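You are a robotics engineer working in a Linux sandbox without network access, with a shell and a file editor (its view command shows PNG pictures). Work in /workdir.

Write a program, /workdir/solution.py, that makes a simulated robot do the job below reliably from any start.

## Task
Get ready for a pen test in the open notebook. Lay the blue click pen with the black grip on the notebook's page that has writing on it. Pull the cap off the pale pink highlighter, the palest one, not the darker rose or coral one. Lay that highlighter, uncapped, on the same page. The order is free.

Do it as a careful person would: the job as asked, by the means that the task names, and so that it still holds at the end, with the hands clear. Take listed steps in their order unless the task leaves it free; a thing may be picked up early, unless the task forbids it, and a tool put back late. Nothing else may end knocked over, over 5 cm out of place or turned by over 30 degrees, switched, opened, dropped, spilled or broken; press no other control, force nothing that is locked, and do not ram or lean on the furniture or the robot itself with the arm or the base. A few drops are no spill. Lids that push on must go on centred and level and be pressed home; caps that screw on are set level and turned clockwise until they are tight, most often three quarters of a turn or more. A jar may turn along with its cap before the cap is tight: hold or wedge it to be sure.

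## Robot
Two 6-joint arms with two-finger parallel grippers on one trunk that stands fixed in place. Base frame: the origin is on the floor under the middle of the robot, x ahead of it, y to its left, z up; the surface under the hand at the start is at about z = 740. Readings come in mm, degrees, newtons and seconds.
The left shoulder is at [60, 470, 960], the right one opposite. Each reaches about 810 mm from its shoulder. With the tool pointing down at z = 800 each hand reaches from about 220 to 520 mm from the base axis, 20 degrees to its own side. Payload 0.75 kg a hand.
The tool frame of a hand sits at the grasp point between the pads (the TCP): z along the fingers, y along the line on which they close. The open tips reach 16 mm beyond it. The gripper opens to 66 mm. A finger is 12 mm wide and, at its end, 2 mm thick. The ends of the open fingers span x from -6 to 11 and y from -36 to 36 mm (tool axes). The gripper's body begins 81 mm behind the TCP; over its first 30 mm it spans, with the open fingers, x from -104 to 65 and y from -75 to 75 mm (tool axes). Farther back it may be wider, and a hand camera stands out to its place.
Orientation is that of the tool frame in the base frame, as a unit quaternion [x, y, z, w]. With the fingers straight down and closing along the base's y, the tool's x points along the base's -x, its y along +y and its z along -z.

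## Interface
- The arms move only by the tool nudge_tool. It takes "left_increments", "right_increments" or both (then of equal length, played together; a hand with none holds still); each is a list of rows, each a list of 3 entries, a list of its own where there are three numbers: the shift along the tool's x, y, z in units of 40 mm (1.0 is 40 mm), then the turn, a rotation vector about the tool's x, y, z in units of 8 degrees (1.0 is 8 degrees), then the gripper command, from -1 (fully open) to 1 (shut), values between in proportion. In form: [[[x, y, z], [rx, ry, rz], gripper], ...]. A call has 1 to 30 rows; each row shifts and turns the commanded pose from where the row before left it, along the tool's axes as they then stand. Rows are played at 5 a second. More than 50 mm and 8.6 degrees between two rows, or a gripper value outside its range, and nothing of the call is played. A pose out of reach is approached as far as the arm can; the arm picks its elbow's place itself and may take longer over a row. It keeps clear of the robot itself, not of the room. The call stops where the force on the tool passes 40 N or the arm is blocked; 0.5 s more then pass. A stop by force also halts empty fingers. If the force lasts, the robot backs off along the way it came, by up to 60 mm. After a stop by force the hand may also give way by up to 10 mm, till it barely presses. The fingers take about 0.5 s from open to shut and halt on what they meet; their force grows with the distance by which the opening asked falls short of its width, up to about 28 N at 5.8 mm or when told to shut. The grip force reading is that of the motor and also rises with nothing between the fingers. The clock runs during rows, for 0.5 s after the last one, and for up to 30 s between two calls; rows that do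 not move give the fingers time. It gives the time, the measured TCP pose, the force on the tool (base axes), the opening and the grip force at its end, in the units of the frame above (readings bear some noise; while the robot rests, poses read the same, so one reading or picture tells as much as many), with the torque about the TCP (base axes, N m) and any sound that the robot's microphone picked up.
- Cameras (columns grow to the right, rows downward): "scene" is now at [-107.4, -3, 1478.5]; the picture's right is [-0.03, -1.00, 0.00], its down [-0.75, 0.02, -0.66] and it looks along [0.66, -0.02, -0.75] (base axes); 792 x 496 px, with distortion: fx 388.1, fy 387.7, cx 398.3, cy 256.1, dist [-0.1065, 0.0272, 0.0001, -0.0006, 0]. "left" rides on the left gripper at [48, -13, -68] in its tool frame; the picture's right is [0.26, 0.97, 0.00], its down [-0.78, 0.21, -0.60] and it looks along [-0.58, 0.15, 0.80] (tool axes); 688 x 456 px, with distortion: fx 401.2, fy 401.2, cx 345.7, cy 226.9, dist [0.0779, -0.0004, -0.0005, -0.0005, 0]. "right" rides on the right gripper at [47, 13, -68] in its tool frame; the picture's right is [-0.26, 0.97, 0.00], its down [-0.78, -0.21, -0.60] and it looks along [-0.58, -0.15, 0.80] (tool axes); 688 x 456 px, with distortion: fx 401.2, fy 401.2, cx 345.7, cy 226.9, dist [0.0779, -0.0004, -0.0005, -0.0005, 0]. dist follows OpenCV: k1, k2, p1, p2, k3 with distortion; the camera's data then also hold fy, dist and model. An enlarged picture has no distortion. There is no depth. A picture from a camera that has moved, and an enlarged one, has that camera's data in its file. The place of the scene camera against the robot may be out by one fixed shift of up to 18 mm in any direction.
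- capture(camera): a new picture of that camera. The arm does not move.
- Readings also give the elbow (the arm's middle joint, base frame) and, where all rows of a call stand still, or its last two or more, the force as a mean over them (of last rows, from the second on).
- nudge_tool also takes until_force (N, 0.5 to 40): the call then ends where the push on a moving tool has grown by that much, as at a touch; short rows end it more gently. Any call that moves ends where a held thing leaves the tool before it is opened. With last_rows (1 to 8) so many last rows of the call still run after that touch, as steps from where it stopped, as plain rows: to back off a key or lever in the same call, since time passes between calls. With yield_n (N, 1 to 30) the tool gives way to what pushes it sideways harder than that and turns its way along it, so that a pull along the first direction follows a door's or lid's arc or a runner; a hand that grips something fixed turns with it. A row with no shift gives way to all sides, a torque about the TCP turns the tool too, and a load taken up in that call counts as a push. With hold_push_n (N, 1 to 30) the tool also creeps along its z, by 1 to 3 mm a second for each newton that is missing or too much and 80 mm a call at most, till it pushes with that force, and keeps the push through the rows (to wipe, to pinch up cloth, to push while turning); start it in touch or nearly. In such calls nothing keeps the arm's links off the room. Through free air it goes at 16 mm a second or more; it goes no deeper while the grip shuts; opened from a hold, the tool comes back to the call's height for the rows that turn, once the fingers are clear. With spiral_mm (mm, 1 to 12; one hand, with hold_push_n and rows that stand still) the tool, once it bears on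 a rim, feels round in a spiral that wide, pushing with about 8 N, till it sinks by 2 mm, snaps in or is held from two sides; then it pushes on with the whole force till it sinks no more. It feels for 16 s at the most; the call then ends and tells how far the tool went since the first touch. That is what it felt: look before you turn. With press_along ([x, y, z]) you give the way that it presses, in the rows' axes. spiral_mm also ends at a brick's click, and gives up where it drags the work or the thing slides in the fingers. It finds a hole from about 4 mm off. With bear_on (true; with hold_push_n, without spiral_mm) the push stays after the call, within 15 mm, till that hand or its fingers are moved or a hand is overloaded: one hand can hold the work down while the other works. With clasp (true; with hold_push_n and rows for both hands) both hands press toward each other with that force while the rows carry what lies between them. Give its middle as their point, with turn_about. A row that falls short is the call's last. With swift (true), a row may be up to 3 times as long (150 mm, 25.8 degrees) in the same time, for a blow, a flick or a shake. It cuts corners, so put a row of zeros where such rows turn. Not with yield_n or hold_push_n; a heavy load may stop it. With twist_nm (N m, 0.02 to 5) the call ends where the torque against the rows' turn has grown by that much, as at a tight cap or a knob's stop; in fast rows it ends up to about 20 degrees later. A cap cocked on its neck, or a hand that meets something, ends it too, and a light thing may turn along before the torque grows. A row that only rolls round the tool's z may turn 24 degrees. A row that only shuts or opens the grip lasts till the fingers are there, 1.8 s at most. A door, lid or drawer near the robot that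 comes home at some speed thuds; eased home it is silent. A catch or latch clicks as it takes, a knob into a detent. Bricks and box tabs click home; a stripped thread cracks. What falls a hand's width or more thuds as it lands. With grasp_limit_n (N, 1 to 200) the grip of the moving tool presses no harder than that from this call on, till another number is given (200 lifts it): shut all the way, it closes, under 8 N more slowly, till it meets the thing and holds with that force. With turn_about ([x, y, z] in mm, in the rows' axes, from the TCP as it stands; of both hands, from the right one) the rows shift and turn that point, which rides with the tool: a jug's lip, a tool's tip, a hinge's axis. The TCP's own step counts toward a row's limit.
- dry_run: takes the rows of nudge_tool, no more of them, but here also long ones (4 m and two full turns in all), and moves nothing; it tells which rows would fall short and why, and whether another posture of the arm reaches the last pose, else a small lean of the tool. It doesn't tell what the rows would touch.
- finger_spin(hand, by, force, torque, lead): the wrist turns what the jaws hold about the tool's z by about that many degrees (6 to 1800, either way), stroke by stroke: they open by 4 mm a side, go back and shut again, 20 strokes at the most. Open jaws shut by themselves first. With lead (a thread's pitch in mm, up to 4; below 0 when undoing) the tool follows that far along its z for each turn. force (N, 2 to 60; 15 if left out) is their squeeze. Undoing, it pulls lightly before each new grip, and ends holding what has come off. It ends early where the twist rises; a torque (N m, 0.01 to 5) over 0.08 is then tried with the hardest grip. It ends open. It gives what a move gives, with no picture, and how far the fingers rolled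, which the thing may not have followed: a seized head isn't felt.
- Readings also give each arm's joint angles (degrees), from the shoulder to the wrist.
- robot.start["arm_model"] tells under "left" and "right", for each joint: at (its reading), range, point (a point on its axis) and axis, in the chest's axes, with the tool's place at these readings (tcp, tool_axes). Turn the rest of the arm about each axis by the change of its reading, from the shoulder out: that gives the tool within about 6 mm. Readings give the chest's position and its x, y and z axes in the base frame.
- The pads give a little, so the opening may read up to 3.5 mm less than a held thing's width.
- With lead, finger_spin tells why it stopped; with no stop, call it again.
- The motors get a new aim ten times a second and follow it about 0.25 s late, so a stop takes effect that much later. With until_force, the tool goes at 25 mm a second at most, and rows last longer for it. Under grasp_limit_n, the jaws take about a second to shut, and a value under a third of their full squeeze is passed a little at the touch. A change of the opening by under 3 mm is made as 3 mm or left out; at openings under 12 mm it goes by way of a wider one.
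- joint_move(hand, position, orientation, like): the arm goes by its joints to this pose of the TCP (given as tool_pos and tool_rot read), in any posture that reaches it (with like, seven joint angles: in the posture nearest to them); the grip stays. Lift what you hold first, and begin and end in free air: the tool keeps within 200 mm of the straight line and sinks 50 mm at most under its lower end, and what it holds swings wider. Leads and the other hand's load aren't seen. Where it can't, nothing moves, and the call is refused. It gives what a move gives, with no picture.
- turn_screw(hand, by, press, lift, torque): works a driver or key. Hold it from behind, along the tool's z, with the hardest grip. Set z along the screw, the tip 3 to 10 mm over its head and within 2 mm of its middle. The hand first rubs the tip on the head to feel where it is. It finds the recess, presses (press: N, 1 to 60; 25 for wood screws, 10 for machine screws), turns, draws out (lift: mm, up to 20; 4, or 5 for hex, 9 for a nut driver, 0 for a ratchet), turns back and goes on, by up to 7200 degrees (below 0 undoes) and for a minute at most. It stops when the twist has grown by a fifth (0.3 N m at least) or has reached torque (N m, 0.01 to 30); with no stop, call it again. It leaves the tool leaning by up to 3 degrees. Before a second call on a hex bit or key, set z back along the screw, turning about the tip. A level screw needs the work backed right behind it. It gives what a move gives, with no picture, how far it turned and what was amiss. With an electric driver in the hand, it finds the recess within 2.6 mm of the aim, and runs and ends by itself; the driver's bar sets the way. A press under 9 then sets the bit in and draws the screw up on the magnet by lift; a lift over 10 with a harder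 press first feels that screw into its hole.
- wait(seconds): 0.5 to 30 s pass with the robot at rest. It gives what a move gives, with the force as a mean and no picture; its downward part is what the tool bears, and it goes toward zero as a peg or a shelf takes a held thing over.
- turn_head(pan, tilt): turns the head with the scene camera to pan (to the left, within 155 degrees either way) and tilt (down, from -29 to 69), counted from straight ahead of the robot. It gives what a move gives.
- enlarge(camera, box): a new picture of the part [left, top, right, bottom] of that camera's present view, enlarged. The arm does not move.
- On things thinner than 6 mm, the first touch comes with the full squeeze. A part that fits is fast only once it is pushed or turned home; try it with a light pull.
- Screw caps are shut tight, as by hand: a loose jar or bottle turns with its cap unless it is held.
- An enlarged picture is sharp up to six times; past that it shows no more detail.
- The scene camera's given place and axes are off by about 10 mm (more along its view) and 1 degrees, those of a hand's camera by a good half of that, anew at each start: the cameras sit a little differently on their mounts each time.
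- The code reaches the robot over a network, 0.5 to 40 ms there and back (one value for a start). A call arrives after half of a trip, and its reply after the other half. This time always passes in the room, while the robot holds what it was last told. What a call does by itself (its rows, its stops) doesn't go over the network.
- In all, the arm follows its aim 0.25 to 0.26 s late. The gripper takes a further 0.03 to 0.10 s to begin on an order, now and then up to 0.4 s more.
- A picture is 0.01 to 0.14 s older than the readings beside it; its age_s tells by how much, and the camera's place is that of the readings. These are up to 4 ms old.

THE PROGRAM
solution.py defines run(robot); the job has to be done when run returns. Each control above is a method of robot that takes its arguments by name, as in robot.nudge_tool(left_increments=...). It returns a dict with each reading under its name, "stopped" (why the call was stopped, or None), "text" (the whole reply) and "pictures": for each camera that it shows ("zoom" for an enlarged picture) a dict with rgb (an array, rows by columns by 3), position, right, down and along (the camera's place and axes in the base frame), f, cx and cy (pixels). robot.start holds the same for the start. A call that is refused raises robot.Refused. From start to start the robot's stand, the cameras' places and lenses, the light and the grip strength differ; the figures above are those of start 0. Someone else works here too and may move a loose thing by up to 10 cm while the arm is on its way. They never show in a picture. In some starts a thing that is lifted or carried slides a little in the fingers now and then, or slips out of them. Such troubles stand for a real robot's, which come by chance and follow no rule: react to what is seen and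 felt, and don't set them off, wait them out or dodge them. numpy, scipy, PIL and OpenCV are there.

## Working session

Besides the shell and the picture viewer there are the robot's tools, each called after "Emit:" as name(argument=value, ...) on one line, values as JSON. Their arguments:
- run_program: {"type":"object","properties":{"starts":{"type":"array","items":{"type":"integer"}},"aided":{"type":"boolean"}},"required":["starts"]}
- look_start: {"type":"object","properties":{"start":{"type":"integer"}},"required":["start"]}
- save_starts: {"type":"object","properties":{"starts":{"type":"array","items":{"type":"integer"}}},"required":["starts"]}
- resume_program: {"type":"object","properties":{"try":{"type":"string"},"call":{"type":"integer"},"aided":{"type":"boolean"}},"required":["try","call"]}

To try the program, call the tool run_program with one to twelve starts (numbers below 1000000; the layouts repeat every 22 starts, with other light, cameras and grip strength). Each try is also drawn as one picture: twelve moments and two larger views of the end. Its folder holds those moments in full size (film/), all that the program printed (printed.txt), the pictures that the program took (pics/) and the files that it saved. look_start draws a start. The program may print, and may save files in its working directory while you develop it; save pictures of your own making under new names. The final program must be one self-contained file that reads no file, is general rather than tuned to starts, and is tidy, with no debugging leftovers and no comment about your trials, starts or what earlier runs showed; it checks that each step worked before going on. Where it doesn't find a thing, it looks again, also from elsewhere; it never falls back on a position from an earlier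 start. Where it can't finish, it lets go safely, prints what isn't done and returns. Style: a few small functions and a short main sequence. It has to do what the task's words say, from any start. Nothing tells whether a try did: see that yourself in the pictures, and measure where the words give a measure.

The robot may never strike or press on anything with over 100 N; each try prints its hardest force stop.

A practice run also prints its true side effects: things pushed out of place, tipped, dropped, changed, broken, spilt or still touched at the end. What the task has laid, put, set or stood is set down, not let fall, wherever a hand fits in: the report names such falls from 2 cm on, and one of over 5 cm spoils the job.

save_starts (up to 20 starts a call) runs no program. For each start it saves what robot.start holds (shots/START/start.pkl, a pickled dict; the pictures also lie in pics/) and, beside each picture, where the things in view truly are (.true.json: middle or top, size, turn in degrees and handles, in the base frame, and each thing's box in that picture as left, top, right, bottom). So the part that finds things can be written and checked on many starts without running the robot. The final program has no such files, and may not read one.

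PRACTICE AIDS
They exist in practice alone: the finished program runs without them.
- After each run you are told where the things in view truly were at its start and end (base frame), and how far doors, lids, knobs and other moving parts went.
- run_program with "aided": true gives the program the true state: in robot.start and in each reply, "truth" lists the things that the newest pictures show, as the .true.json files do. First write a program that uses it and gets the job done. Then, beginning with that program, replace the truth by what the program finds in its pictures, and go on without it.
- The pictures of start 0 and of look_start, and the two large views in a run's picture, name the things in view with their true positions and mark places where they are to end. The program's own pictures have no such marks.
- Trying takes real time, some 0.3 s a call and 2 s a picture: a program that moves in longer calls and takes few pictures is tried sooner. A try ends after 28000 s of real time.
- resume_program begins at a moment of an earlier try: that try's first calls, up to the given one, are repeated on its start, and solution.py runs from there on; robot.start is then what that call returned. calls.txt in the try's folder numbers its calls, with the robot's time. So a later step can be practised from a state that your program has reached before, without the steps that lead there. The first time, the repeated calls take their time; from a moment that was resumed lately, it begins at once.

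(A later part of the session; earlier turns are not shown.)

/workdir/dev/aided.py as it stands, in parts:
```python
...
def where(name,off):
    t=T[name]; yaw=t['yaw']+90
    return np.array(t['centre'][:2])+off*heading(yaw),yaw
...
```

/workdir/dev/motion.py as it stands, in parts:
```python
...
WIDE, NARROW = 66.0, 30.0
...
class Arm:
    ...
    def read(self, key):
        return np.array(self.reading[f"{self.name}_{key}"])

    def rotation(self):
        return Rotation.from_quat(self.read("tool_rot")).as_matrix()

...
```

```bash
cd /workdir; cat > dev/data.py <<'E'
import pickle,cv2,numpy as np,glob,json
def load(run):
    S=pickle.load(open(f'runs/{run}/shots.pkl','rb'))
    for s in S: s['pic']['rgb']=cv2.imdecode(s['pic']['rgb'],1)
    return S
def project(c,P):
    d=(P-c['position'])@np.array([c['right'],c['down'],c['along']]).T
    x,y=d[...,0]/d[...,2],d[...,1]/d[...,2]
    k1,k2,p1,p2,k3=c.get('dist',np.zeros(5)); r=x*x+y*y; s=1+r*(k1+r*(k2+r*k3))
    return np.stack([c['cx']+c['f']*(x*s+2*p1*x*y+p2*(r+2*x*x)),c['cy']+c.get('fy',c['f'])*(y*s+p1*(r+2*y*y)+2*p2*x*y)],-1)
def top(c,x0,x1,y0,y1,z,res=1.):
    X,Y=np.meshgrid(np.arange(x1,x0,-res),np.arange(y1,y0,-res),indexing='ij')
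    uv=project(c,np.stack([X,Y,X*0+z],-1)).astype(np.float32)
    return cv2.remap(c['rgb'],uv[...,0],uv[...,1],cv2.INTER_LINEAR)
def save(n,im): cv2.imwrite(n,im[...,::-1])
E
cat > dev/v1.py <<'E'
import sys; sys.path.insert(0,'dev')
from data import *
ims=[]
for s in (0,1,6,17,20):
    S=load(f'007_start{s}')
    for x in S:
        if x['tag']=='survey0' or (x['tag']=='survey1' and s==0): ims.append(top(x['pic'],180,730,-260,260,745)); print(x['pic']['rgb'].shape,x['pic']['f'])
save('pics/v1.png',np.vstack([np.hstack(ims[:3]),np.hstack(ims[3:6])]))
E
python3 dev/v1.py
```

```text
(498, 792, 3) 1018.7
(498, 792, 3) 1018.7
(498, 792, 3) 1022.5
(498, 792, 3) 1018.9
(498, 792, 3) 1020.4
(498, 792, 3) 1016.0
```

View /workdir/pics/v1.png

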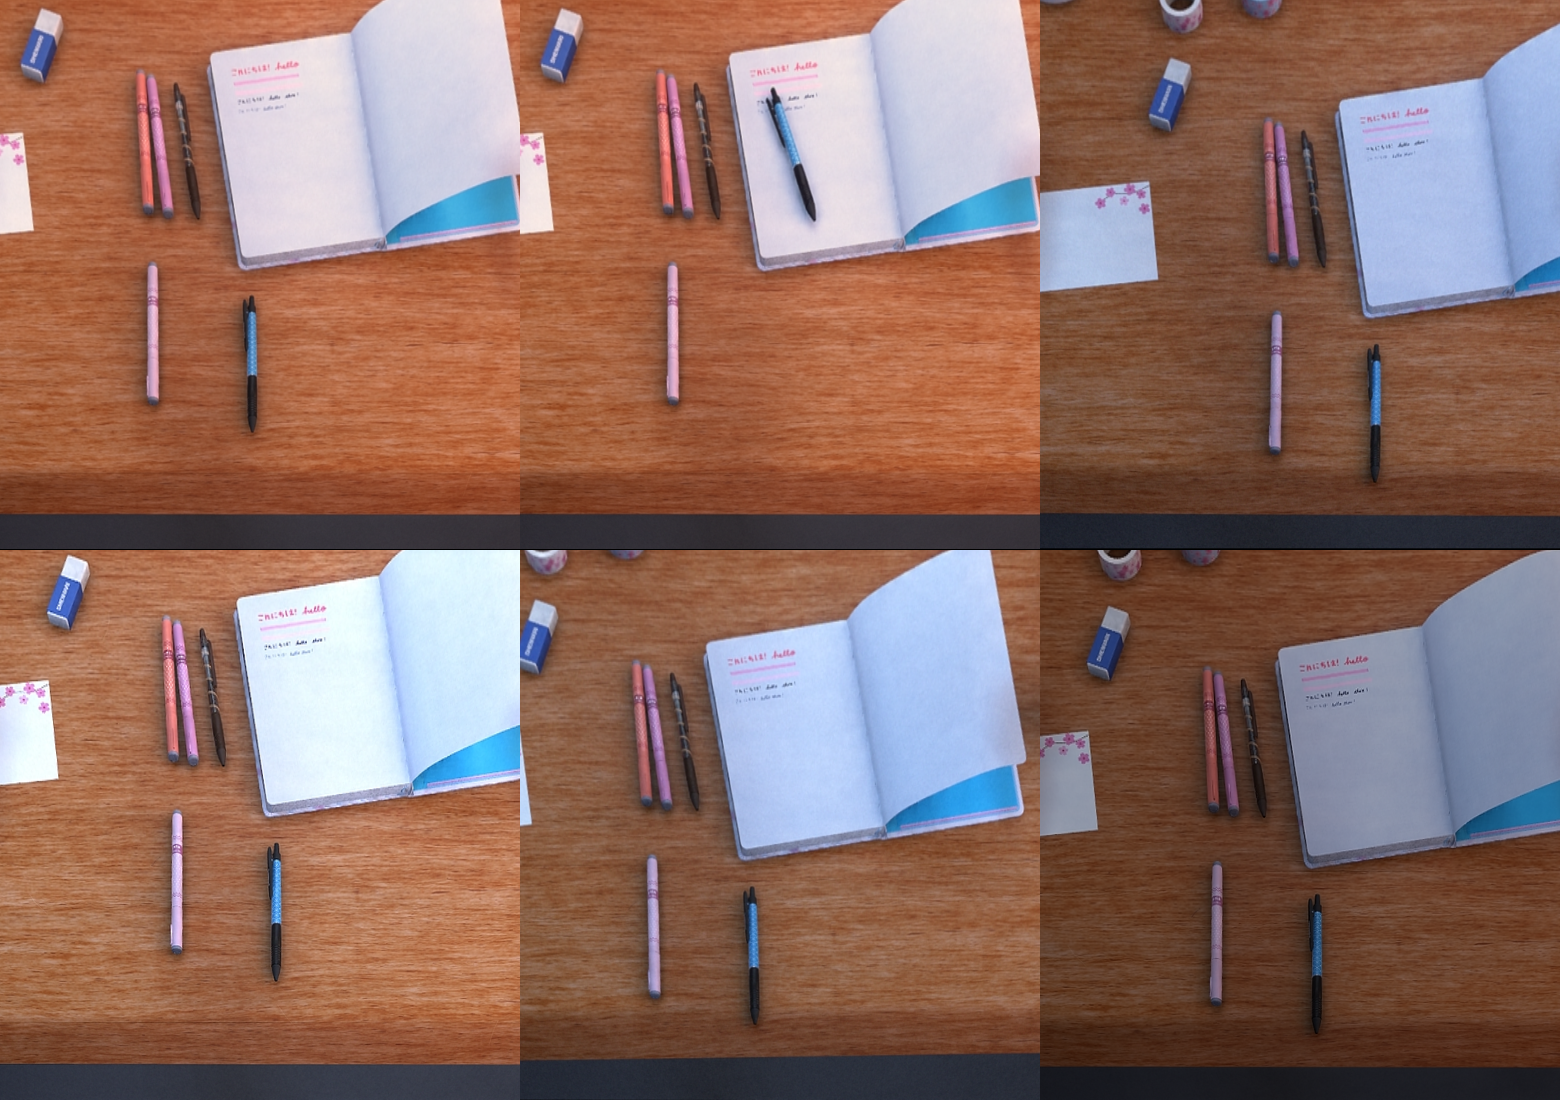

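```bash
cd /workdir; cat > dev/v2.py <<'E'
import sys; sys.path.insert(0,'dev')
from data import *
rows=[]
for s,tags in ((0,('pen65','pen32','pen0','penover')),(17,('cal','pen65','pen0','penover')),(0,('cap65','cap32','cap0','capshut')),(6,('cap65','cap32','cap0','capshut'))):
    S={x['tag']:x for x in load(f'007_start{s}')}
    rows.append(np.hstack([cv2.resize(S[t]['pic']['rgb'],(400,265),interpolation=cv2.INTER_AREA) for t in tags]))
save('pics/v2.png',np.vstack(rows))
E
python3 dev/v2.py; ls runs/006_start0/pics | head -80 | tr '\n' ' '; cat dev/an4.py
```

```text
000_left.json 000_left.png 000_right.json 000_right.png 000_scene.json 000_scene.png 019_right.json 019_right.png 030_right.json 030_right.png 039_left.json 039_left.png 042_left.json 042_left.png 053_left.json 053_left.png 055_left.json 055_left.png 058_left.json 058_left.png 061_left.json 061_left.png 073_left.json 073_left.png 074_zoom.json 074_zoom.png 077_right.json 077_right.png 080_right.json 080_right.png 091_right.json 091_right.png 093_right.json 093_right.png 094_zoom.json 094_zoom.png 109_right.json 109_right.png 110_left.json 110_left.png 111_zoom.json 111_zoom.png import pickle,numpy as np,cv2
from scipy.spatial.transform import Rotation as Rot
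np.set_printoptions(precision=1,suppress=True,linewidth=200)
def proj(c,P):
    d=(P-c['position'])@np.array([c['right'],c['down'],c['along']]).T
    x,y=d[...,0]/d[...,2],d[...,1]/d[...,2]
    k1,k2,p1,p2,k3=c.get('dist',np.zeros(5)); r=x*x+y*y; s=1+r*(k1+r*(k2+r*k3))
    return np.stack([c['cx']+c['f']*(x*s+2*p1*x*y+p2*(r+2*x*x)),c['cy']+c.get('fy',c['f'])*(y*s+p1*(r+2*y*y)+2*p2*x*y)],-1)
out={'left':[],'right':[]}; tiles=[]
for s in range(40):
    d=pickle.load(open(f'shots/{s}/start.pkl','rb'))
    for h in('left','right'):
        c=d['pictures'][h]; p=np.array(d[h+'_tool_pos']); R=Rot.from_quat(d[h+'_tool_rot']).as_matrix()
        X,Y=np.meshgrid(np.arange(35,-25,-.25),np.arange(-70,70,.25),indexing='ij')
        uv=proj(c,p+np.stack([X,Y,X*0+16],-1)@R.T).astype('f4')
        im=cv2.remap(c['rgb'],uv,None,cv2.INTER_LINEAR)
        red=cv2.GaussianBlur(im[...,0].astype('f4'),(0,0),1)
        lo,hi=np.percentile(red,[5,70])
        m=cv2.morphologyEx((red<lo+0.4*(hi-lo)).astype('u1'),cv2.MORPH_OPEN,np.ones((3,3)))
        n,lab,st,_=cv2.connectedComponentsWithStats(m); T=[]
        for sg in(-1,1):
            side=lab[:, (Y[0]*sg>15)]; k=np.bincount(side[side>0]).argmax()
            sc=np.where(lab==k,X-0.8*sg*Y,-1e9); i=np.unravel_index(sc.argmax(),sc.shape); T.append((X[i],Y[i])); cv2.circle(im,i[::-1],3,(0,255,0),-1)
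        T=np.array(T); out[h].append([*T.mean(0),T[1,1]-T[0,1],T[1,0]-T[0,0]])
        if s<10: tiles.append(im[:,:,::-1])
for h in out:
    o=np.array(out[h]); print(h,'median',np.median(o,0),'mean',o.mean(0),'sd',o.std(0)); print(o.T)
cv2.imwrite('pics/a.png',cv2.resize(np.vstack([np.hstack(tiles[i:i+4]) for i in range(0,20,4)]),None,fx=.7,fy=.7))
```

View /workdir/pics/v2.png

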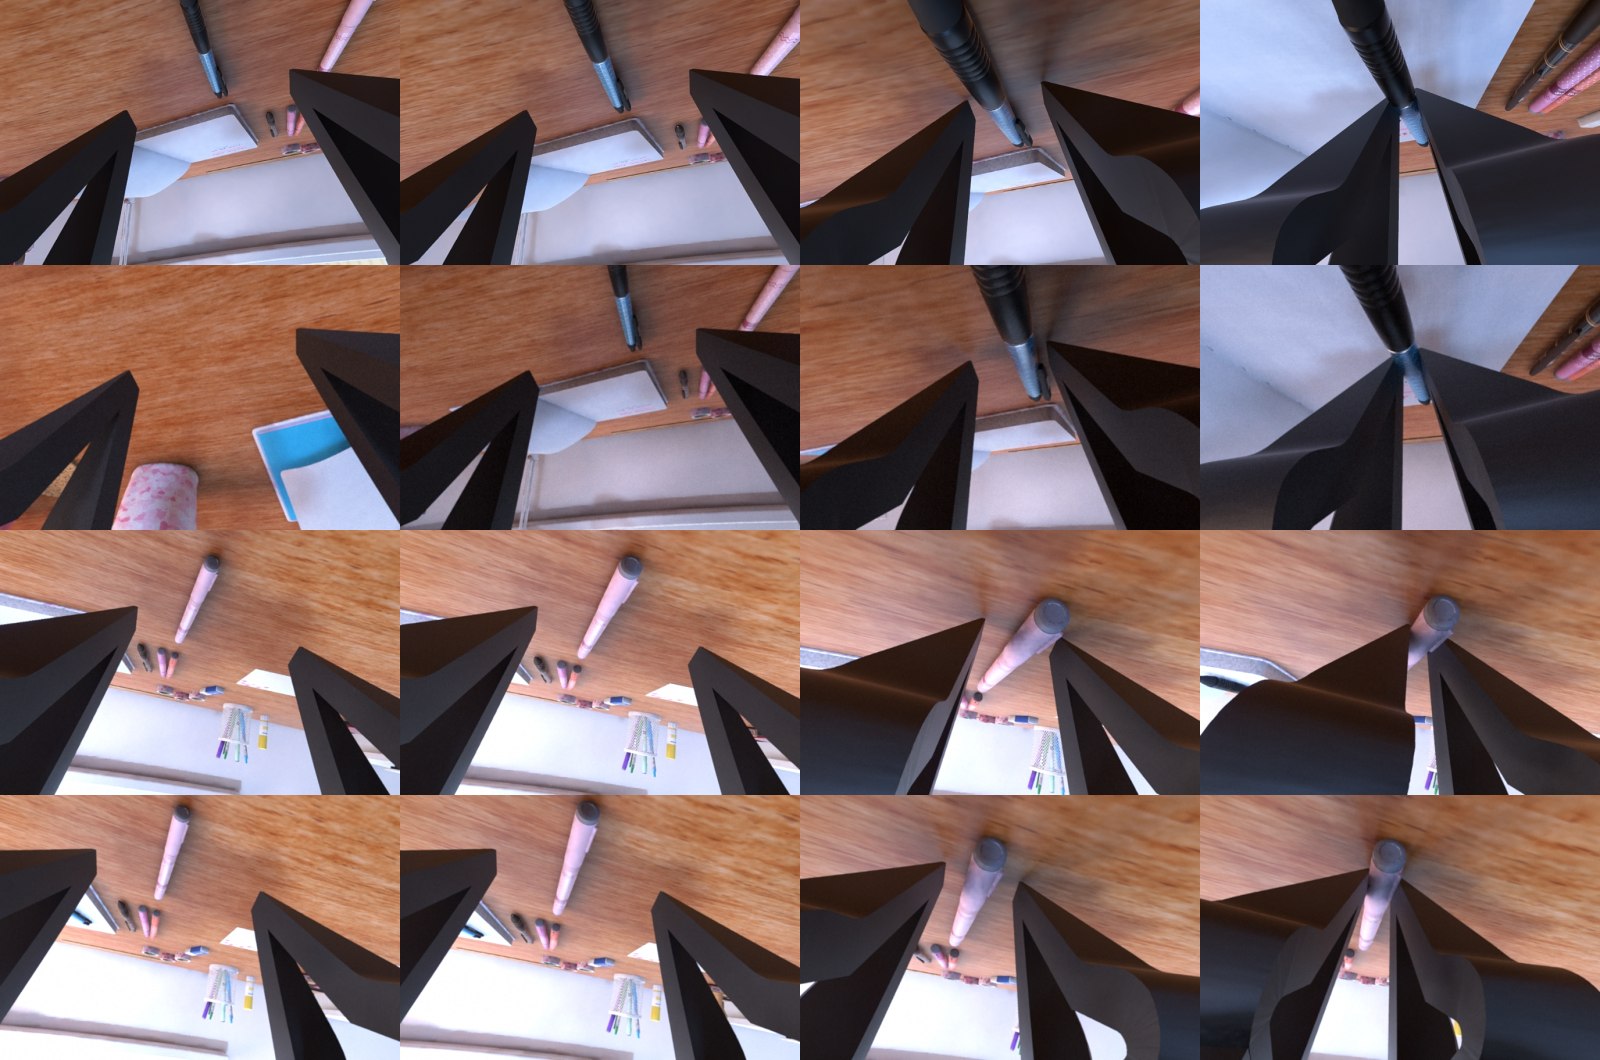

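```bash
cd /workdir; cat runs/006_start0/pics/111_zoom.json | head -c 600; python3 - <<'E'
import sys; sys.path.insert(0,'dev')
from data import *
P='runs/006_start0/pics/'
ims=[cv2.resize(cv2.imread(P+n+'.png'),(530,350),interpolation=cv2.INTER_AREA) for n in('074_zoom','077_right','080_right','094_zoom','111_zoom','109_right')]
cv2.imwrite('pics/v3.png',np.vstack([np.hstack(ims[:3]),np.hstack(ims[3:])]))
for s in (0,1,6,17,20): print(s,[x['tag'] for x in load(f'007_start{s}')][-8:])
E
```

```text
{"position": [-111.6, -0.1, 1473.3], "right": [-0.0007, -1.0, 0.0], "down": [-0.7884, 0.0005, -0.6151], "along": [0.6151, -0.0004, -0.7884], "f": 1189.1, "cx": 390.2, "cy": 236.8, "age_s": 0.094}0 ['bodyshut', 'pulled', 'capover', 'capopen', 'bodyover', 'bodyopen', 'survey2', 'hl2']
1 ['bodyshut', 'pulled', 'capover', 'capopen', 'bodyover', 'bodyopen', 'survey2', 'hl2']
6 ['bodyshut', 'pulled', 'capover', 'capopen', 'bodyover', 'bodyopen', 'survey2', 'hl2']
17 ['bodyshut', 'pulled', 'capover', 'capopen', 'bodyover', 'bodyopen', 'survey2', 'hl2']
20 ['bodyshut', 'pulled', 'capover', 'capopen', 'bodyover', 'bodyopen', 'survey2', 'hl2']
```

View /workdir/pics/v3.png

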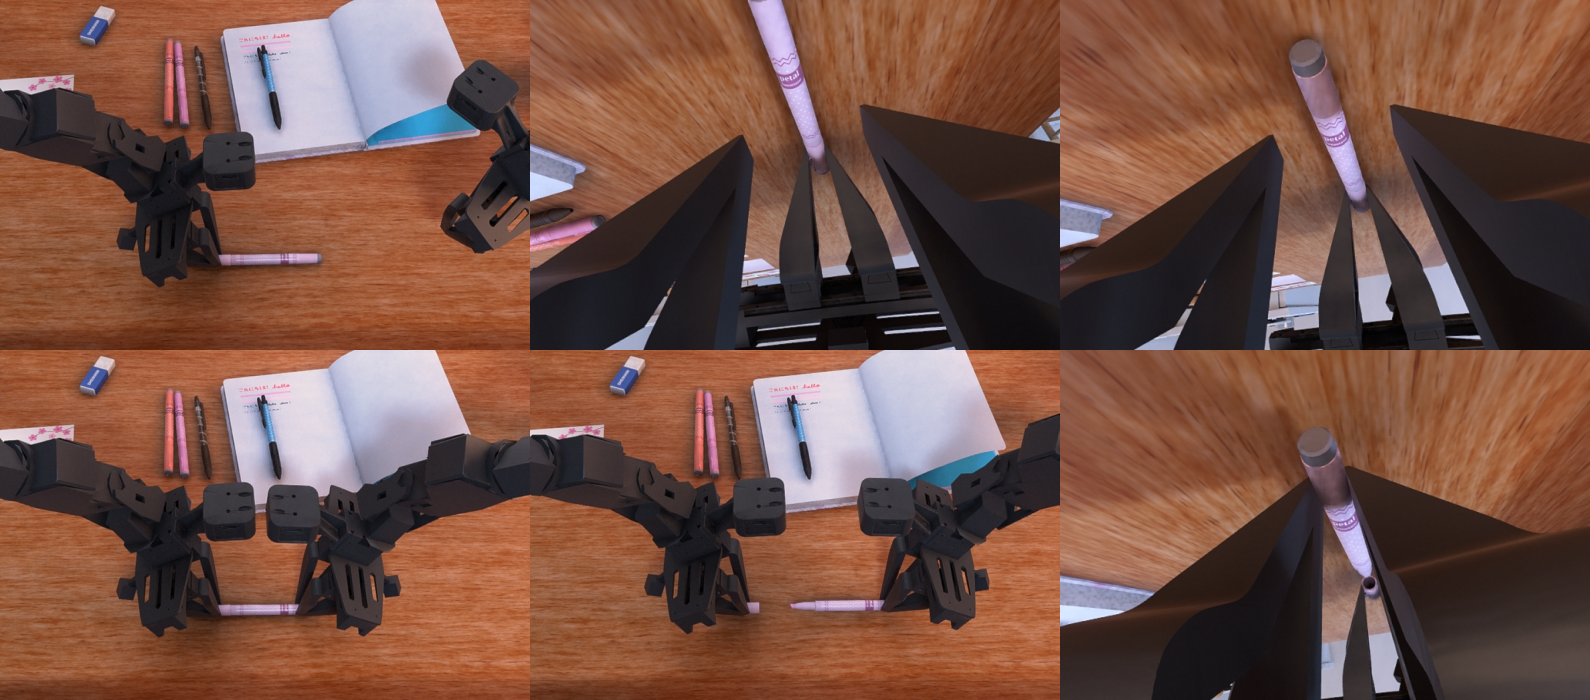

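```bash
cd /workdir; cat > dev/v4.py <<'E'
import sys; sys.path.insert(0,'dev')
from data import *
np.set_printoptions(precision=2,suppress=True,linewidth=200)
out=[]
for s in range(40):
    d=pickle.load(open(f'shots/{s}/start.pkl','rb')); c=d['pictures']['scene']
    T=json.load(open(glob.glob(f'shots/{s}/pics/*scene.true.json')[0]))
    T=T if isinstance(T,list) else T['things']; T={t['name']:t for t in T}
    if s==0: print(list(T))
    # offset by projecting the truth box centre
    def px(n):
        b=T[n]['box']; return np.array([b[0]+b[2],b[1]+b[3]])/2
    L=np.log(c['rgb'].astype('f4')+8)
    def samp(n,al,ac=0,z=746):
        t=T[n]; a=np.radians(t['yaw']+90); u=np.array([np.cos(a),np.sin(a),0]); v=np.array([-u[1],u[0],0])
        C=np.array([*t['centre'][:2],z]); uv=project(c,C+np.array(al)[:,None]*u+ac*v)+px(n)-project(c,np.array(t['centre'],float))
        uv=uv.astype('f4')[None]; return np.median(cv2.remap(L,uv,None,cv2.INTER_LINEAR)[0],0)
    names=[n for n in T if 'highlighter' in n and 'cap' not in n]
    try:
        al=np.arange(-40,20.,2); row=[]
        for n in sorted(names):
            cand=[samp(n,al,ac) for ac in np.arange(-3,3.1,1)]; row.append(max(cand,key=lambda v:v[2]))
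        row.append(samp('pale pink highlighter',al,14)); row.append(samp('blossom notebook',al,0,753))
        cand=[samp('blue wave pen',np.arange(5,45.,2),ac) for ac in np.arange(-5,5.1,1)]; row.append(max(cand,key=lambda v:v[2]-v[0]))
        if len(row)==6: out.append(row)
    except KeyError as e: print(s,'missing',e)
o=np.array(out); print(sorted(names)+['wood','page','barrel'],len(o))
for nm,f in (('R/G',o[...,0]-o[...,1]),('B/G',o[...,2]-o[...,1]),('p',o[...,0]+o[...,2]-2*o[...,1]),('B/R',o[...,2]-o[...,0]),('G',o[...,1]),('G-wood',o[...,1]-o[:,3:4,1]),('B-wood',o[...,2]-o[:,3:4,2]),('R/G-page',o[...,0]-o[...,1]-(o[:,4:5,0]-o[:,4:5,1]))):
    print(nm.ljust(9),'min',f.min(0),'med',np.median(f,0),'max',f.max(0))
E
python3 dev/v4.py
```

```text
['blue wave pen', "notebook's left page", 'pale pink highlighter', 'pale pink highlighter cap', 'blue wave pen clip', 'blue wave pen button', 'raised right page', 'red felt pen cap', 'notebook cover', 'brown felt pen cap', 'coral felt pen cap', 'white postcard', 'rose highlighter cap', 'blossom notebook', 'pink gel pen button', 'lilac propelling pencil clip']
11 missing 'blossom notebook'
13 missing 'blossom notebook'
15 missing 'blossom notebook'
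16 missing 'blossom notebook'
22 missing 'blossom notebook'
23 missing 'blossom notebook'
26 missing 'blossom notebook'
27 missing 'blossom notebook'
32 missing 'blossom notebook'
34 missing 'blossom notebook'
36 missing 'blossom notebook'
37 missing 'blossom notebook'
39 missing 'blossom notebook'
['pale pink highlighter', 'rose highlighter', 'wood', 'page', 'barrel'] 0Traceback (most recent call last):
  File "/workdir/dev/v4.py", line 28, in <module>
    for nm,f in (('R/G',o[...,0]-o[...,1]),('B/G',o[...,2]-o[...,1]),('p',o[...,0]+o[...,2]-2*o[...,1]),('B/R',o[...,2]-o[...,0]),('G',o[...,1]),('G-wood',o[...,1]-o[:,3:4,1]),('B-wood',o[...,2]-o[:,3:4,2]),('R/G-page',o[...,0]-o[...,1]-(o[:,4:5,0]-o[:,4:5,1]))):
                        ~^^^^^^^
IndexError: index 0 is out of bounds for axis 0 with size 0
```

```bash
cd /workdir; python3 - <<'E'
import json,glob,collections
C=collections.Counter()
for s in range(40):
    T=json.load(open(glob.glob(f'shots/{s}/pics/*scene.true.json')[0])); T=T if isinstance(T,list) else T['things']
    C.update(t['name'] for t in T)
print(C.most_common(45))
E
sed -i "s/names=\[n for n in T if 'highlighter' in n and 'cap' not in n\]/names=['pale pink highlighter','rose highlighter','coral felt pen']/; s/samp('blossom notebook',al,0,753)/samp(\"notebook's left page\",al,0,753)/; s/for n in sorted(names)/for n in names/; s/sorted(names)/names/; s/if s==0: print(list(T))/pass/; s/print(s,'missing',e)/pass/" dev/v4.py; python3 dev/v4.py
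```

```text
[('blue wave pen', 40), ("notebook's left page", 40), ('pale pink highlighter', 40), ('raised right page', 39), ('pale pink highlighter cap', 38), ('coral felt pen cap', 38), ('rose highlighter cap', 38), ('blue wave pen clip', 37), ('white postcard', 35), ('brown gel pen', 30), ('coral felt pen', 29), ('brown felt pen cap', 27), ('blossom notebook', 27), ('rose highlighter', 26), ('blue wave pen button', 23), ('red felt pen cap', 23), ('notebook cover', 23), ('brown gel pen tip', 16), ('brown gel pen clip', 15), ('eraser', 9), ('blue felt pen cap', 7), ('brown gel pen button', 6), ('clear gel pen button', 6), ('pink gel pen button', 4), ('pink postcard', 4), ('blossom pen pouch', 4), ('lilac propelling pencil clip', 3), ('grey felt pen cap', 3), ('clear gel pen clip', 2), ('lilac propelling pencil button', 2), ('white and orange pen button', 2), ('pink gel pen clip', 1), ('white and orange pen', 1), ('black ballpoint pen', 1), ('pink gel pen', 1)]
['pale pink highlighter', 'rose highlighter', 'coral felt pen', 'wood', 'page', 'barrel'] 0Traceback (most recent call last):
  File "/workdir/dev/v4.py", line 28, in <module>
    for nm,f in (('R/G',o[...,0]-o[...,1]),('B/G',o[...,2]-o[...,1]),('p',o[...,0]+o[...,2]-2*o[...,1]),('B/R',o[...,2]-o[...,0]),('G',o[...,1]),('G-wood',o[...,1]-o[:,3:4,1]),('B-wood',o[...,2]-o[:,3:4,2]),('R/G-page',o[...,0]-o[...,1]-(o[:,4:5,0]-o[:,4:5,1]))):
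                        ~^^^^^^^
IndexError: index 0 is out of bounds for axis 0 with size 0
```

```bash
cd /workdir; sed -i "s/except KeyError as e: pass/except KeyError as e: err=e/" dev/v4.py; python3 - <<'E'
import json,glob
T=json.load(open(glob.glob(f'shots/0/pics/*scene.true.json')[0])); T=T if isinstance(T,list) else T['things']
for t in T[:4]+[t for t in T if 'rose' in t['name'] or 'coral' in t['name']]: print(t)
E
```

```text
{'name': 'blue wave pen', 'centre': [365.0, 1.0, 745.0], 'size': [12.0, 10.0, 128.0], 'yaw': -90.0, 'tilt': 89, 'foot_top_z': [739.0, 751.0], 'box': [385, 289, 390, 338]}
{'name': "notebook's left page", 'top': [554.0, -50.0, 753.0], 'size': [120.0, 130.0], 'yaw': -81.0}
{'name': 'pale pink highlighter', 'centre': [408.0, 100.0, 745.0], 'size': [10.0, 10.0, 125.0], 'yaw': -90.0, 'tilt': 90, 'foot_top_z': [740.0, 751.0], 'box': [341, 276, 347, 311]}
{'name': 'pale pink highlighter cap', 'centre': [351.0, 100.0, 745.0], 'size': [11.0, 11.0, 42.0], 'yaw': -90.0, 'tilt': 90, 'foot_top_z': [740.0, 751.0], 'box': [339, 310, 345, 328]}
{'name': 'coral felt pen cap', 'centre': [545.0, 105.0, 746.0], 'size': [11.0, 12.0, 42.0], 'yaw': -87.0, 'tilt': 90, 'foot_top_z': [740.0, 752.0], 'box': [342, 246, 347, 262]}
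{'name': 'rose highlighter cap', 'centre': [541.0, 86.0, 746.0], 'size': [11.0, 12.0, 42.0], 'yaw': -83.0, 'tilt': 90, 'foot_top_z': [740.0, 752.0], 'box': [349, 248, 354, 263]}
```

```bash
cd /workdir; python3 - <<'E'
s=open('dev/v4.py').read()
s=s.replace("names=['pale pink highlighter','rose highlighter','coral felt pen']","names=['pale pink highlighter','rose highlighter cap','coral felt pen cap']")
s=s.replace("cand=[samp(n,al,ac) for ac in np.arange(-3,3.1,1)]","cand=[samp(n,al if 'pale' in n else np.arange(-12,12.,2),ac) for ac in np.arange(-2,2.1,1)]")
s=s.replace("""row.append(samp("notebook's left page",al,0,753))""","""T['pg']=dict(T['blue wave pen']); T['pg']['yaw']=-90; row.append(samp('pg',al+180,-50,753))""")
open('dev/v4.py','w').write(s)
E
python3 dev/v4.py
```

```text
['pale pink highlighter', 'rose highlighter cap', 'coral felt pen cap', 'wood', 'page', 'barrel'] 38
R/G       min [ 0.07  0.28  0.43  0.3  -0.13 -0.55] med [ 0.16  0.35  0.53  0.38 -0.06 -0.48] max [ 0.25  0.44  0.59  0.48  0.03 -0.33]
B/G       min [ 0.1   0.22 -0.04 -0.35  0.01  0.3 ] med [ 0.16  0.29 -0.01 -0.28  0.15  0.36] max [ 0.19  0.33  0.04 -0.22  0.21  0.41]
p         min [ 0.23  0.57  0.45  0.06 -0.06 -0.19] med [ 0.32  0.64  0.52  0.1   0.09 -0.13] max [ 0.35  0.71  0.57  0.16  0.15 -0.03]
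B/R       min [-0.15 -0.22 -0.63 -0.83  0.08  0.63] med [ 0.01 -0.06 -0.54 -0.66  0.2   0.82] max [ 0.09  0.02 -0.4  -0.52  0.34  0.93]
G         min [4.88 4.53 4.41 4.04 5.01 4.  ] med [5.2  4.86 4.67 4.4  5.38 4.77] max [5.4  5.11 4.96 4.65 5.56 5.03]
G-wood    min [ 0.71  0.27  0.14  0.    0.88 -0.04] med [0.8  0.45 0.27 0.   0.96 0.34] max [0.89 0.63 0.44 0.   1.04 0.56]
B-wood    min [1.13 0.85 0.43 0.   1.17 0.65] med [1.24 1.02 0.55 0.   1.4  0.98] max [1.32 1.16 0.69 0.   1.47 1.18]
R/G-page  min [ 0.17  0.35  0.54  0.42  0.   -0.47] med [ 0.21  0.41  0.58  0.44  0.   -0.43] max [ 0.25  0.44  0.62  0.48  0.   -0.35]
```

```bash
cd /workdir; cat > dev/vision.py <<'E'


# ---------------------------------------------------------------- seeing

Find = namedtuple("Find", "score spot yaw")
Rod = namedtuple("Rod", "middle yaw length")


def project(picture, points):
    """Pixels at which a picture shows points of the base frame."""
    local = (points - picture["position"]) @ np.array([picture["right"], picture["down"], picture["along"]]).T
    x, y = (np.clip(local[..., i] / np.maximum(local[..., 2], 1e-3), -1.6, 1.6) for i in (0, 1))
    k1, k2, p1, p2, k3 = picture.get("dist", np.zeros(5))
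    r = x * x + y * y
    stretch = 1 + r * (k1 + r * (k2 + r * k3))
    u = x * stretch + 2 * p1 * x * y + p2 * (r + 2 * x * x)
    v = y * stretch + 2 * p2 * x * y + p1 * (r + 2 * y * y)
    return np.stack([picture["cx"] + picture["f"] * u, picture["cy"] + picture.get("fy", picture["f"]) * v], -1)


def log_colours(picture, points):
    """Logarithms of red, green and blue at a grid of points; what the picture doesn't show is black."""
    smooth = cv2.GaussianBlur(picture["rgb"].astype(np.float32), (0, 0), 0.8)
    return np.log(cv2.remap(smooth, project(picture, points).astype(np.float32), None, cv2.INTER_LINEAR) + 8)


def level_grid(spot, yaw, z, along, across):
    """Points at height z: rows lie along yaw from spot, columns to the left of it."""
    xy = spot + along[:, None, None] * heading(yaw) + across[None, :, None] * heading(yaw + 90)
    return np.dstack([xy, np.full(xy.shape[:2], z)])


def patch(image, along, across):
    """For each pixel, the mean over a rectangle that is given relative to it."""
    mean = cv2.blur(image, (across[1] - across[0] + 1, along[1] - along[0] + 1), anchor=(0, 0))
    return np.roll(mean, (-along[0], -across[0]), (0, 1))


def ramp(value, zero, one):
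    return np.clip((value - zero) / (one - zero), 0, 1)


def ridge(image):
    """By how much a strip as wide as a pen stands out above both its sides."""
    sides = np.maximum(patch(image, (-1, 1), (8, 11)), patch(image, (-1, 1), (-11, -8)))
    return patch(image, (-1, 1), (-2, 2)) - sides


def pen_junction(red, green, blue):
    """Scores the place where a black grip ends and a blue barrel begins."""
    barrel = ramp(ridge(blue - red), 0.1, 0.3) * ramp(blue - red, 0.1, 0.3)
    grip = ramp(-ridge(-np.maximum(red, blue)) * -1, 0.15, 0.5)
    ahead, behind = patch(barrel * (1 - grip * ramp(blue - red, 0.5, 0.3)), (1, 45), (-3, 3)), patch(grip * (1 - ramp(blue - red, 0.3, 0.5)), (-25, -1), (-3, 3))
    return np.sqrt(np.maximum(ahead * behind, 0))


def pale_strip(red, green, blue):
    """Where a pale pink rod lies; deeper pinks and dark things are left out."""
    stands_out = ramp(ridge(red + 1.5 * blue - 2.5 * green), 0.06, 0.18)
    pale = ramp(patch(2 * red + blue - 3 * green, (-8, 8), (-2, 2)), 0.95, 0.7)
    return stands_out * pale * ramp(green, 3.6, 4.0)


def highlighter_end(red, green, blue):
    """Scores the end of a pale pink rod that is longer than a loose cap."""
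    strip = pale_strip(red, green, blue)
    near, far = patch(strip, (0, 24), (-3, 3)), patch(strip, (45, 80), (-3, 3))
    return np.sqrt(np.maximum(near * far, 0)) - patch(strip, (-15, -1), (-3, 3))


def written_page(red, green, blue):
    """Scores the middle of a page with ink on it whose only neighbour is the facing page on its right."""
    paper = ramp(blue - red, -0.35, -0.1) * ramp(blue, 4.0, 4.4)
    ink = ramp(cv2.morphologyEx(green, cv2.MORPH_BLACKHAT, np.ones((7, 7))), 0.1, 0.25)
    rim = (patch(paper, (98, 106), (-60, 70)) - patch(paper, (108, 116), (-60, 70))
           + patch(paper, (-100, 100), (67, 75)) - patch(paper, (-100, 100), (80, 88))
           + patch(paper, (-114, -106), (-60, 70)) - patch(paper, (-134, -126), (-60, 70)))
    inside = patch(paper, (-100, 100), (-90, 70))
    return inside * (0.3 + 0.7 * rim / 3) * ramp(patch(ink, (-92, 92), (-60, 62)), 0.0, 0.008)


def best_match(picture, template, z, spot, reach, yaws):
    """Where within reach of spot, and at which of the yaws, a template scores highest."""
    half = int(reach) + 140
    steps = np.arange(-half, half + 1.0)
    view = log_colours(picture, level_grid(spot, 0.0, z, steps, steps))
    outside = np.hypot(*np.meshgrid(steps, steps)) > reach
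    finds = []
    for yaw in yaws:
        turn = cv2.getRotationMatrix2D((half, half), -yaw, 1.0)
        turned = cv2.warpAffine(view, turn, view.shape[:2], borderValue=np.log([8.0] * 3))
        score = np.where(outside, -1, template(*cv2.split(turned)))
        row, column = np.unravel_index(score.argmax(), score.shape)
        finds.append(Find(score[row, column], spot + steps[row] * heading(yaw) + steps[column] * heading(yaw + 90), yaw))
    return max(finds, key=lambda find: find.score)


def match_near(picture, template, z, spot, yaw, reach=10.0, turn=6):
    return best_match(picture, template, z, spot, reach, yaw + np.arange(-turn, turn + 0.5))


def match_anywhere(picture, template, z):
    rough = best_match(picture, template, z, np.array([450.0, 0.0]), 330.0, np.arange(0.0, 360.0, 6.0))
    return match_near(picture, template, z, rough.spot, rough.yaw)
E
cat > dev/head.py <<'E'
from collections import namedtuple

import cv2
import numpy as np
from scipy.spatial.transform import Rotation


def heading(yaw):
    return np.array([np.cos(np.radians(yaw)), np.sin(np.radians(yaw))])
E
cat > dev/t1.py <<'E'
import sys,time; sys.path.insert(0,'dev')
from data import load,save
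exec(open('dev/head.py').read()+open('dev/vision.py').read())
np.set_printoptions(precision=1,suppress=True,linewidth=200)
cv2.setNumThreads(1)
for s in (0,1,6,17,20):
    for x in load(f'007_start{s}'):
        if x['tag'] in('survey0','survey1'):
            t=time.time(); T=x['truth']; o=[]
            for tp,z,n in((pen_junction,745,'blue wave pen'),(highlighter_end,745,'pale pink highlighter'),(written_page,753,'blossom notebook')):
                f=match_anywhere(x['pic'],tp,z); o.append(f"{f.score:.2f} {f.spot-T[n]['centre'][:2]} {f.yaw-T[n]['yaw']-90:.0f}")
            print(s,x['tag'],' | '.join(o),round(time.time()-t,1))
E
python3 dev/t1.py; nproc
```

```text
0 survey0 1.00 [-10.   8.] 0 | 0.95 [62.  8.] 180 | 0.70 [-9.3  7.8] -1 4.8
0 survey1 0.97 [0.4 8.6] 0 | 0.94 [62.  8.] 180 | 0.89 [-9.4  6.8] 0 4.6
1 survey0 1.00 [-10. -25.] 0 | 0.97 [ 63. -26.] 180 | 0.98 [ -4.8 -26.4] 0 4.6
1 survey1 0.82 [  1.  -32.7] 1 | 0.97 [ 63. -26.] 180 | 0.97 [ -4.8 -26.4] 0 4.8
6 survey0 1.00 [ -9. -16.] -1 | 0.97 [-81. -16.] 0 | 0.99 [ -3.7 -16.7] 0 4.7
6 survey1 0.83 [  3.3 -19.1] 2 | 0.98 [ 65. -17.] 180 | 0.98 [ -3.  -17.7] 0 4.7
17 survey0 1.00 [-3. 26.] 1 | 0.96 [-77.  26.] 1 | 0.94 [ 4. 31.] 2 4.7
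17 survey1 0.80 [ 8.9 27.9] 3 | 0.96 [-76.  26.] 0 | 0.98 [ 3.6 30.9] 0 4.7
20 survey0 1.00 [-11. -17.] -1 | 0.98 [ 62. -17.] 180 | 0.99 [ -3.7 -19. ] 0 4.6
20 survey1 0.95 [  3.1 -20.9] 0 | 0.97 [ 62. -17.] 180 | 0.97 [ -3.7 -19. ] 0 4.7
2
```

```bash
cd /workdir; python3 - <<'E'
s=open('dev/vision.py').read()
a=s.index('def pen_junction'); b=s.index('def pale_strip')
s=s[:a]+'''def pen_junction(red, green, blue):
    """Scores the place where a black grip ends and a blue barrel begins."""
    barrel = ramp(ridge(blue - red), 0.1, 0.3) * ramp(blue - red, 0.1, 0.3) * ramp(blue, 3.6, 4.1)
    grip = ramp(ridge(-np.maximum(red, blue)), 0.15, 0.5) * (1 - barrel)
    return np.sqrt(np.maximum(patch(barrel, (1, 40), (-3, 3)) * patch(grip, (-20, -1), (-3, 3)), 0))


'''+s[b:]
s=s.replace("ramp(blue - red, -0.35, -0.1) * ramp(blue, 4.0, 4.4)","ramp(blue - red, -0.45, -0.25) * ramp(blue, 4.0, 4.4)")
s=s.replace('''    rim = (patch(paper, (98, 106), (-60, 70)) - patch(paper, (108, 116), (-60, 70))
           + patch(paper, (-100, 100), (67, 75)) - patch(paper, (-100, 100), (80, 88))
           + patch(paper, (-114, -106), (-60, 70)) - patch(paper, (-134, -126), (-60, 70)))''','''    rim = (patch(paper, (95, 103), (-60, 70)) - patch(paper, (105, 113), (-60, 70))
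           + patch(paper, (-100, 100), (70, 78)) - patch(paper, (-100, 100), (80, 88))
           + patch(paper, (-114, -106), (-60, 70)) - patch(paper, (-138, -130), (-60, 70)))''')
s+='''

def camera_error(picture, position, rotation):
    """How far a hand camera sits from its given place (tool axes), from where it sees the open fingertips."""
    corners = []
    for side in (-1, 1):
        x, y = np.meshgrid(np.arange(-14, 24, 0.25), side * np.arange(14, 52, 0.25))
        points = np.dstack([x, y, np.full_like(x, TIP[2])])
        light = log_colours(picture, position + points @ rotation.T).max(2)
        finger = cv2.morphologyEx(np.uint8(light < np.percentile(light, 70) - 0.55), cv2.MORPH_OPEN, np.ones((3, 3)))
        _, labels = cv2.connectedComponents(finger)
        finger = labels == np.bincount(labels[x < -10], finger[x < -10]).argmax()
        corners.append(points.reshape(-1, 3)[np.where(finger, x - 0.8 * side * y, -np.inf).argmax()])
    given = rotation.T @ (picture["position"] - position)
    scale = (corners[1][1] - corners[0][1]) / WIDE
    error = TIP - (np.mean(corners, 0) - given) / scale - given
    return error if abs(corners[1][0] - corners[0][0]) < 4 and np.linalg.norm(error) < 18 else None
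'''
open('dev/vision.py','w').write(s)
E
cat > dev/t2.py <<'E'
import sys,time,pickle; sys.path.insert(0,'dev')
from data import load,save
TIP=None
exec(open('dev/head.py').read()+open('dev/vision.py').read())
TIP=np.array([7.,0,16]); WIDE=66.
np.set_printoptions(precision=1,suppress=True,linewidth=200)
def fr(r,h): return np.array(r[h+'_tool_pos']),Rotation.from_quat(r[h+'_tool_rot']).as_matrix()
for s in (0,1,6,17,20):
    E={}
    for x in load(f'007_start{s}'):
        h=x['arm']
        if x['tag']=='cal':
            E[h]=camera_error(x['pic'],*fr(x['reading'],h)); d=pickle.load(open(f'shots/{s}/start.pkl','rb'))
            print(s,h,E[h],camera_error(d['pictures'][h],*fr(d,h)))
        if x['tag'] in('pen65','pen32','pen0','cap65','cap32','cap0'):
            p,R=fr(x['reading'],h); pic=dict(x['pic']); pic['position']=pic['position']+R@E[h]; T=x['truth']
            pen=x['tag'][0]=='p'; c=np.array(T['blue wave pen' if pen else 'pale pink highlighter cap']['centre'][:2])-[9 if pen else 21,0]
            f=match_near(pic,pen_junction if pen else highlighter_end,745,c,0,30,12)
            print('   ',x['tag'],f"{f.score:.2f} {f.spot-c} {f.yaw:.0f}  tip",p+R@TIP-[*c,740])
E
python3 dev/t2.py
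```

```text
0 left [-0.  -8.   1.5] [ 0.2 -7.4  2.1]
0 right [ 0.9 -1.9 -0.6] [ 1.4 -2.5  0. ]
    pen65 0.77 [-6.  -2.1] 1  tip [-54.1  -2.7  68.4]
    pen32 0.75 [-5.1 -2.9] -1  tip [-15.5  -2.7  34.9]
    pen0 0.65 [29.3  0.4] -7  tip [ 8.3 -0.3  1. ]
    cap65 0.58 [-9.9  1.7] -4  tip [-43.    3.9  67.8]
    cap32 0.49 [-8.9  2.5] -3  tip [-4.7  2.4 35.6]
    cap0 0.26 [-26.3 -11.2] 11  tip [20.9  0.3 -0.8]
1 left None [-7.4 -4.5  4.8]
1 right [ -2.2   0.  -11.4] [ -2.   -0.6 -10.6]
    pen65 0.81 [7.1 1.5] -4  tip [-55.4  -1.1  67.5]
    pen32 0.85 [8.2 2.4] -4  tip [-30.7   0.1  48.2]
    pen0 0.72 [1.3 3.9] -5  tip [ 7.4 -1.7  4.4]Traceback (most recent call last):
  File "/workdir/dev/t2.py", line 16, in <module>
    p,R=fr(x['reading'],h); pic=dict(x['pic']); pic['position']=pic['position']+R@E[h]; T=x['truth']
                                                                                ~^~~~~
ValueError: matmul: Input operand 1 does not have enough dimensions (has 0, gufunc core with signature (n?,k),(k,m?)->(n?,m?) requires 1)
```

```bash
cd /workdir; cat > dev/t3.py <<'E'
import sys,time,pickle; sys.path.insert(0,'dev')
from data import load,save
exec(open('dev/head.py').read()+open('dev/vision.py').read())
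TIP=np.array([7.,0,16]); WIDE=66.
def fr(r,h): return np.array(r[h+'_tool_pos']),Rotation.from_quat(r[h+'_tool_rot']).as_matrix()
tiles=[];t2=[]
for s in (0,1,6,17,20):
    for x in load(f'007_start{s}'):
        h=x['arm']
        if x['tag']=='cal':
            p,R=fr(x['reading'],h); X,Y=np.meshgrid(np.arange(30,-20,-.4),np.arange(-60,60,.4),indexing='ij')
            tiles.append(np.exp(log_colours(x['pic'],p+np.dstack([X,Y,X*0+16])@R.T))-8)
        if x['tag'] in('cap65','cap32') and s in(0,6,17) or x['tag']=='pen32' and s in (0,17):
            T=x['truth']; c=np.array(T['pale pink highlighter cap' if x['tag'][0]=='c' else 'blue wave pen']['centre'][:2])
            v=log_colours(x['pic'],level_grid(c,0,745,np.arange(-70,130.),np.arange(-45,45.)))
            a=(np.exp(v)-8); m=np.dstack([pale_strip(*cv2.split(v))*255]*3)
            t2.append(np.hstack([a,m])[::-1,::-1])
A=np.vstack([np.hstack(tiles[i:i+5]) for i in (0,5)]); B=np.hstack(t2); B=cv2.resize(B,(1500,400))
save('pics/t3.png',np.vstack([A,B]).clip(0,255).astype('u1'))
E
python3 dev/t3.py
```

```text
(no output)
```

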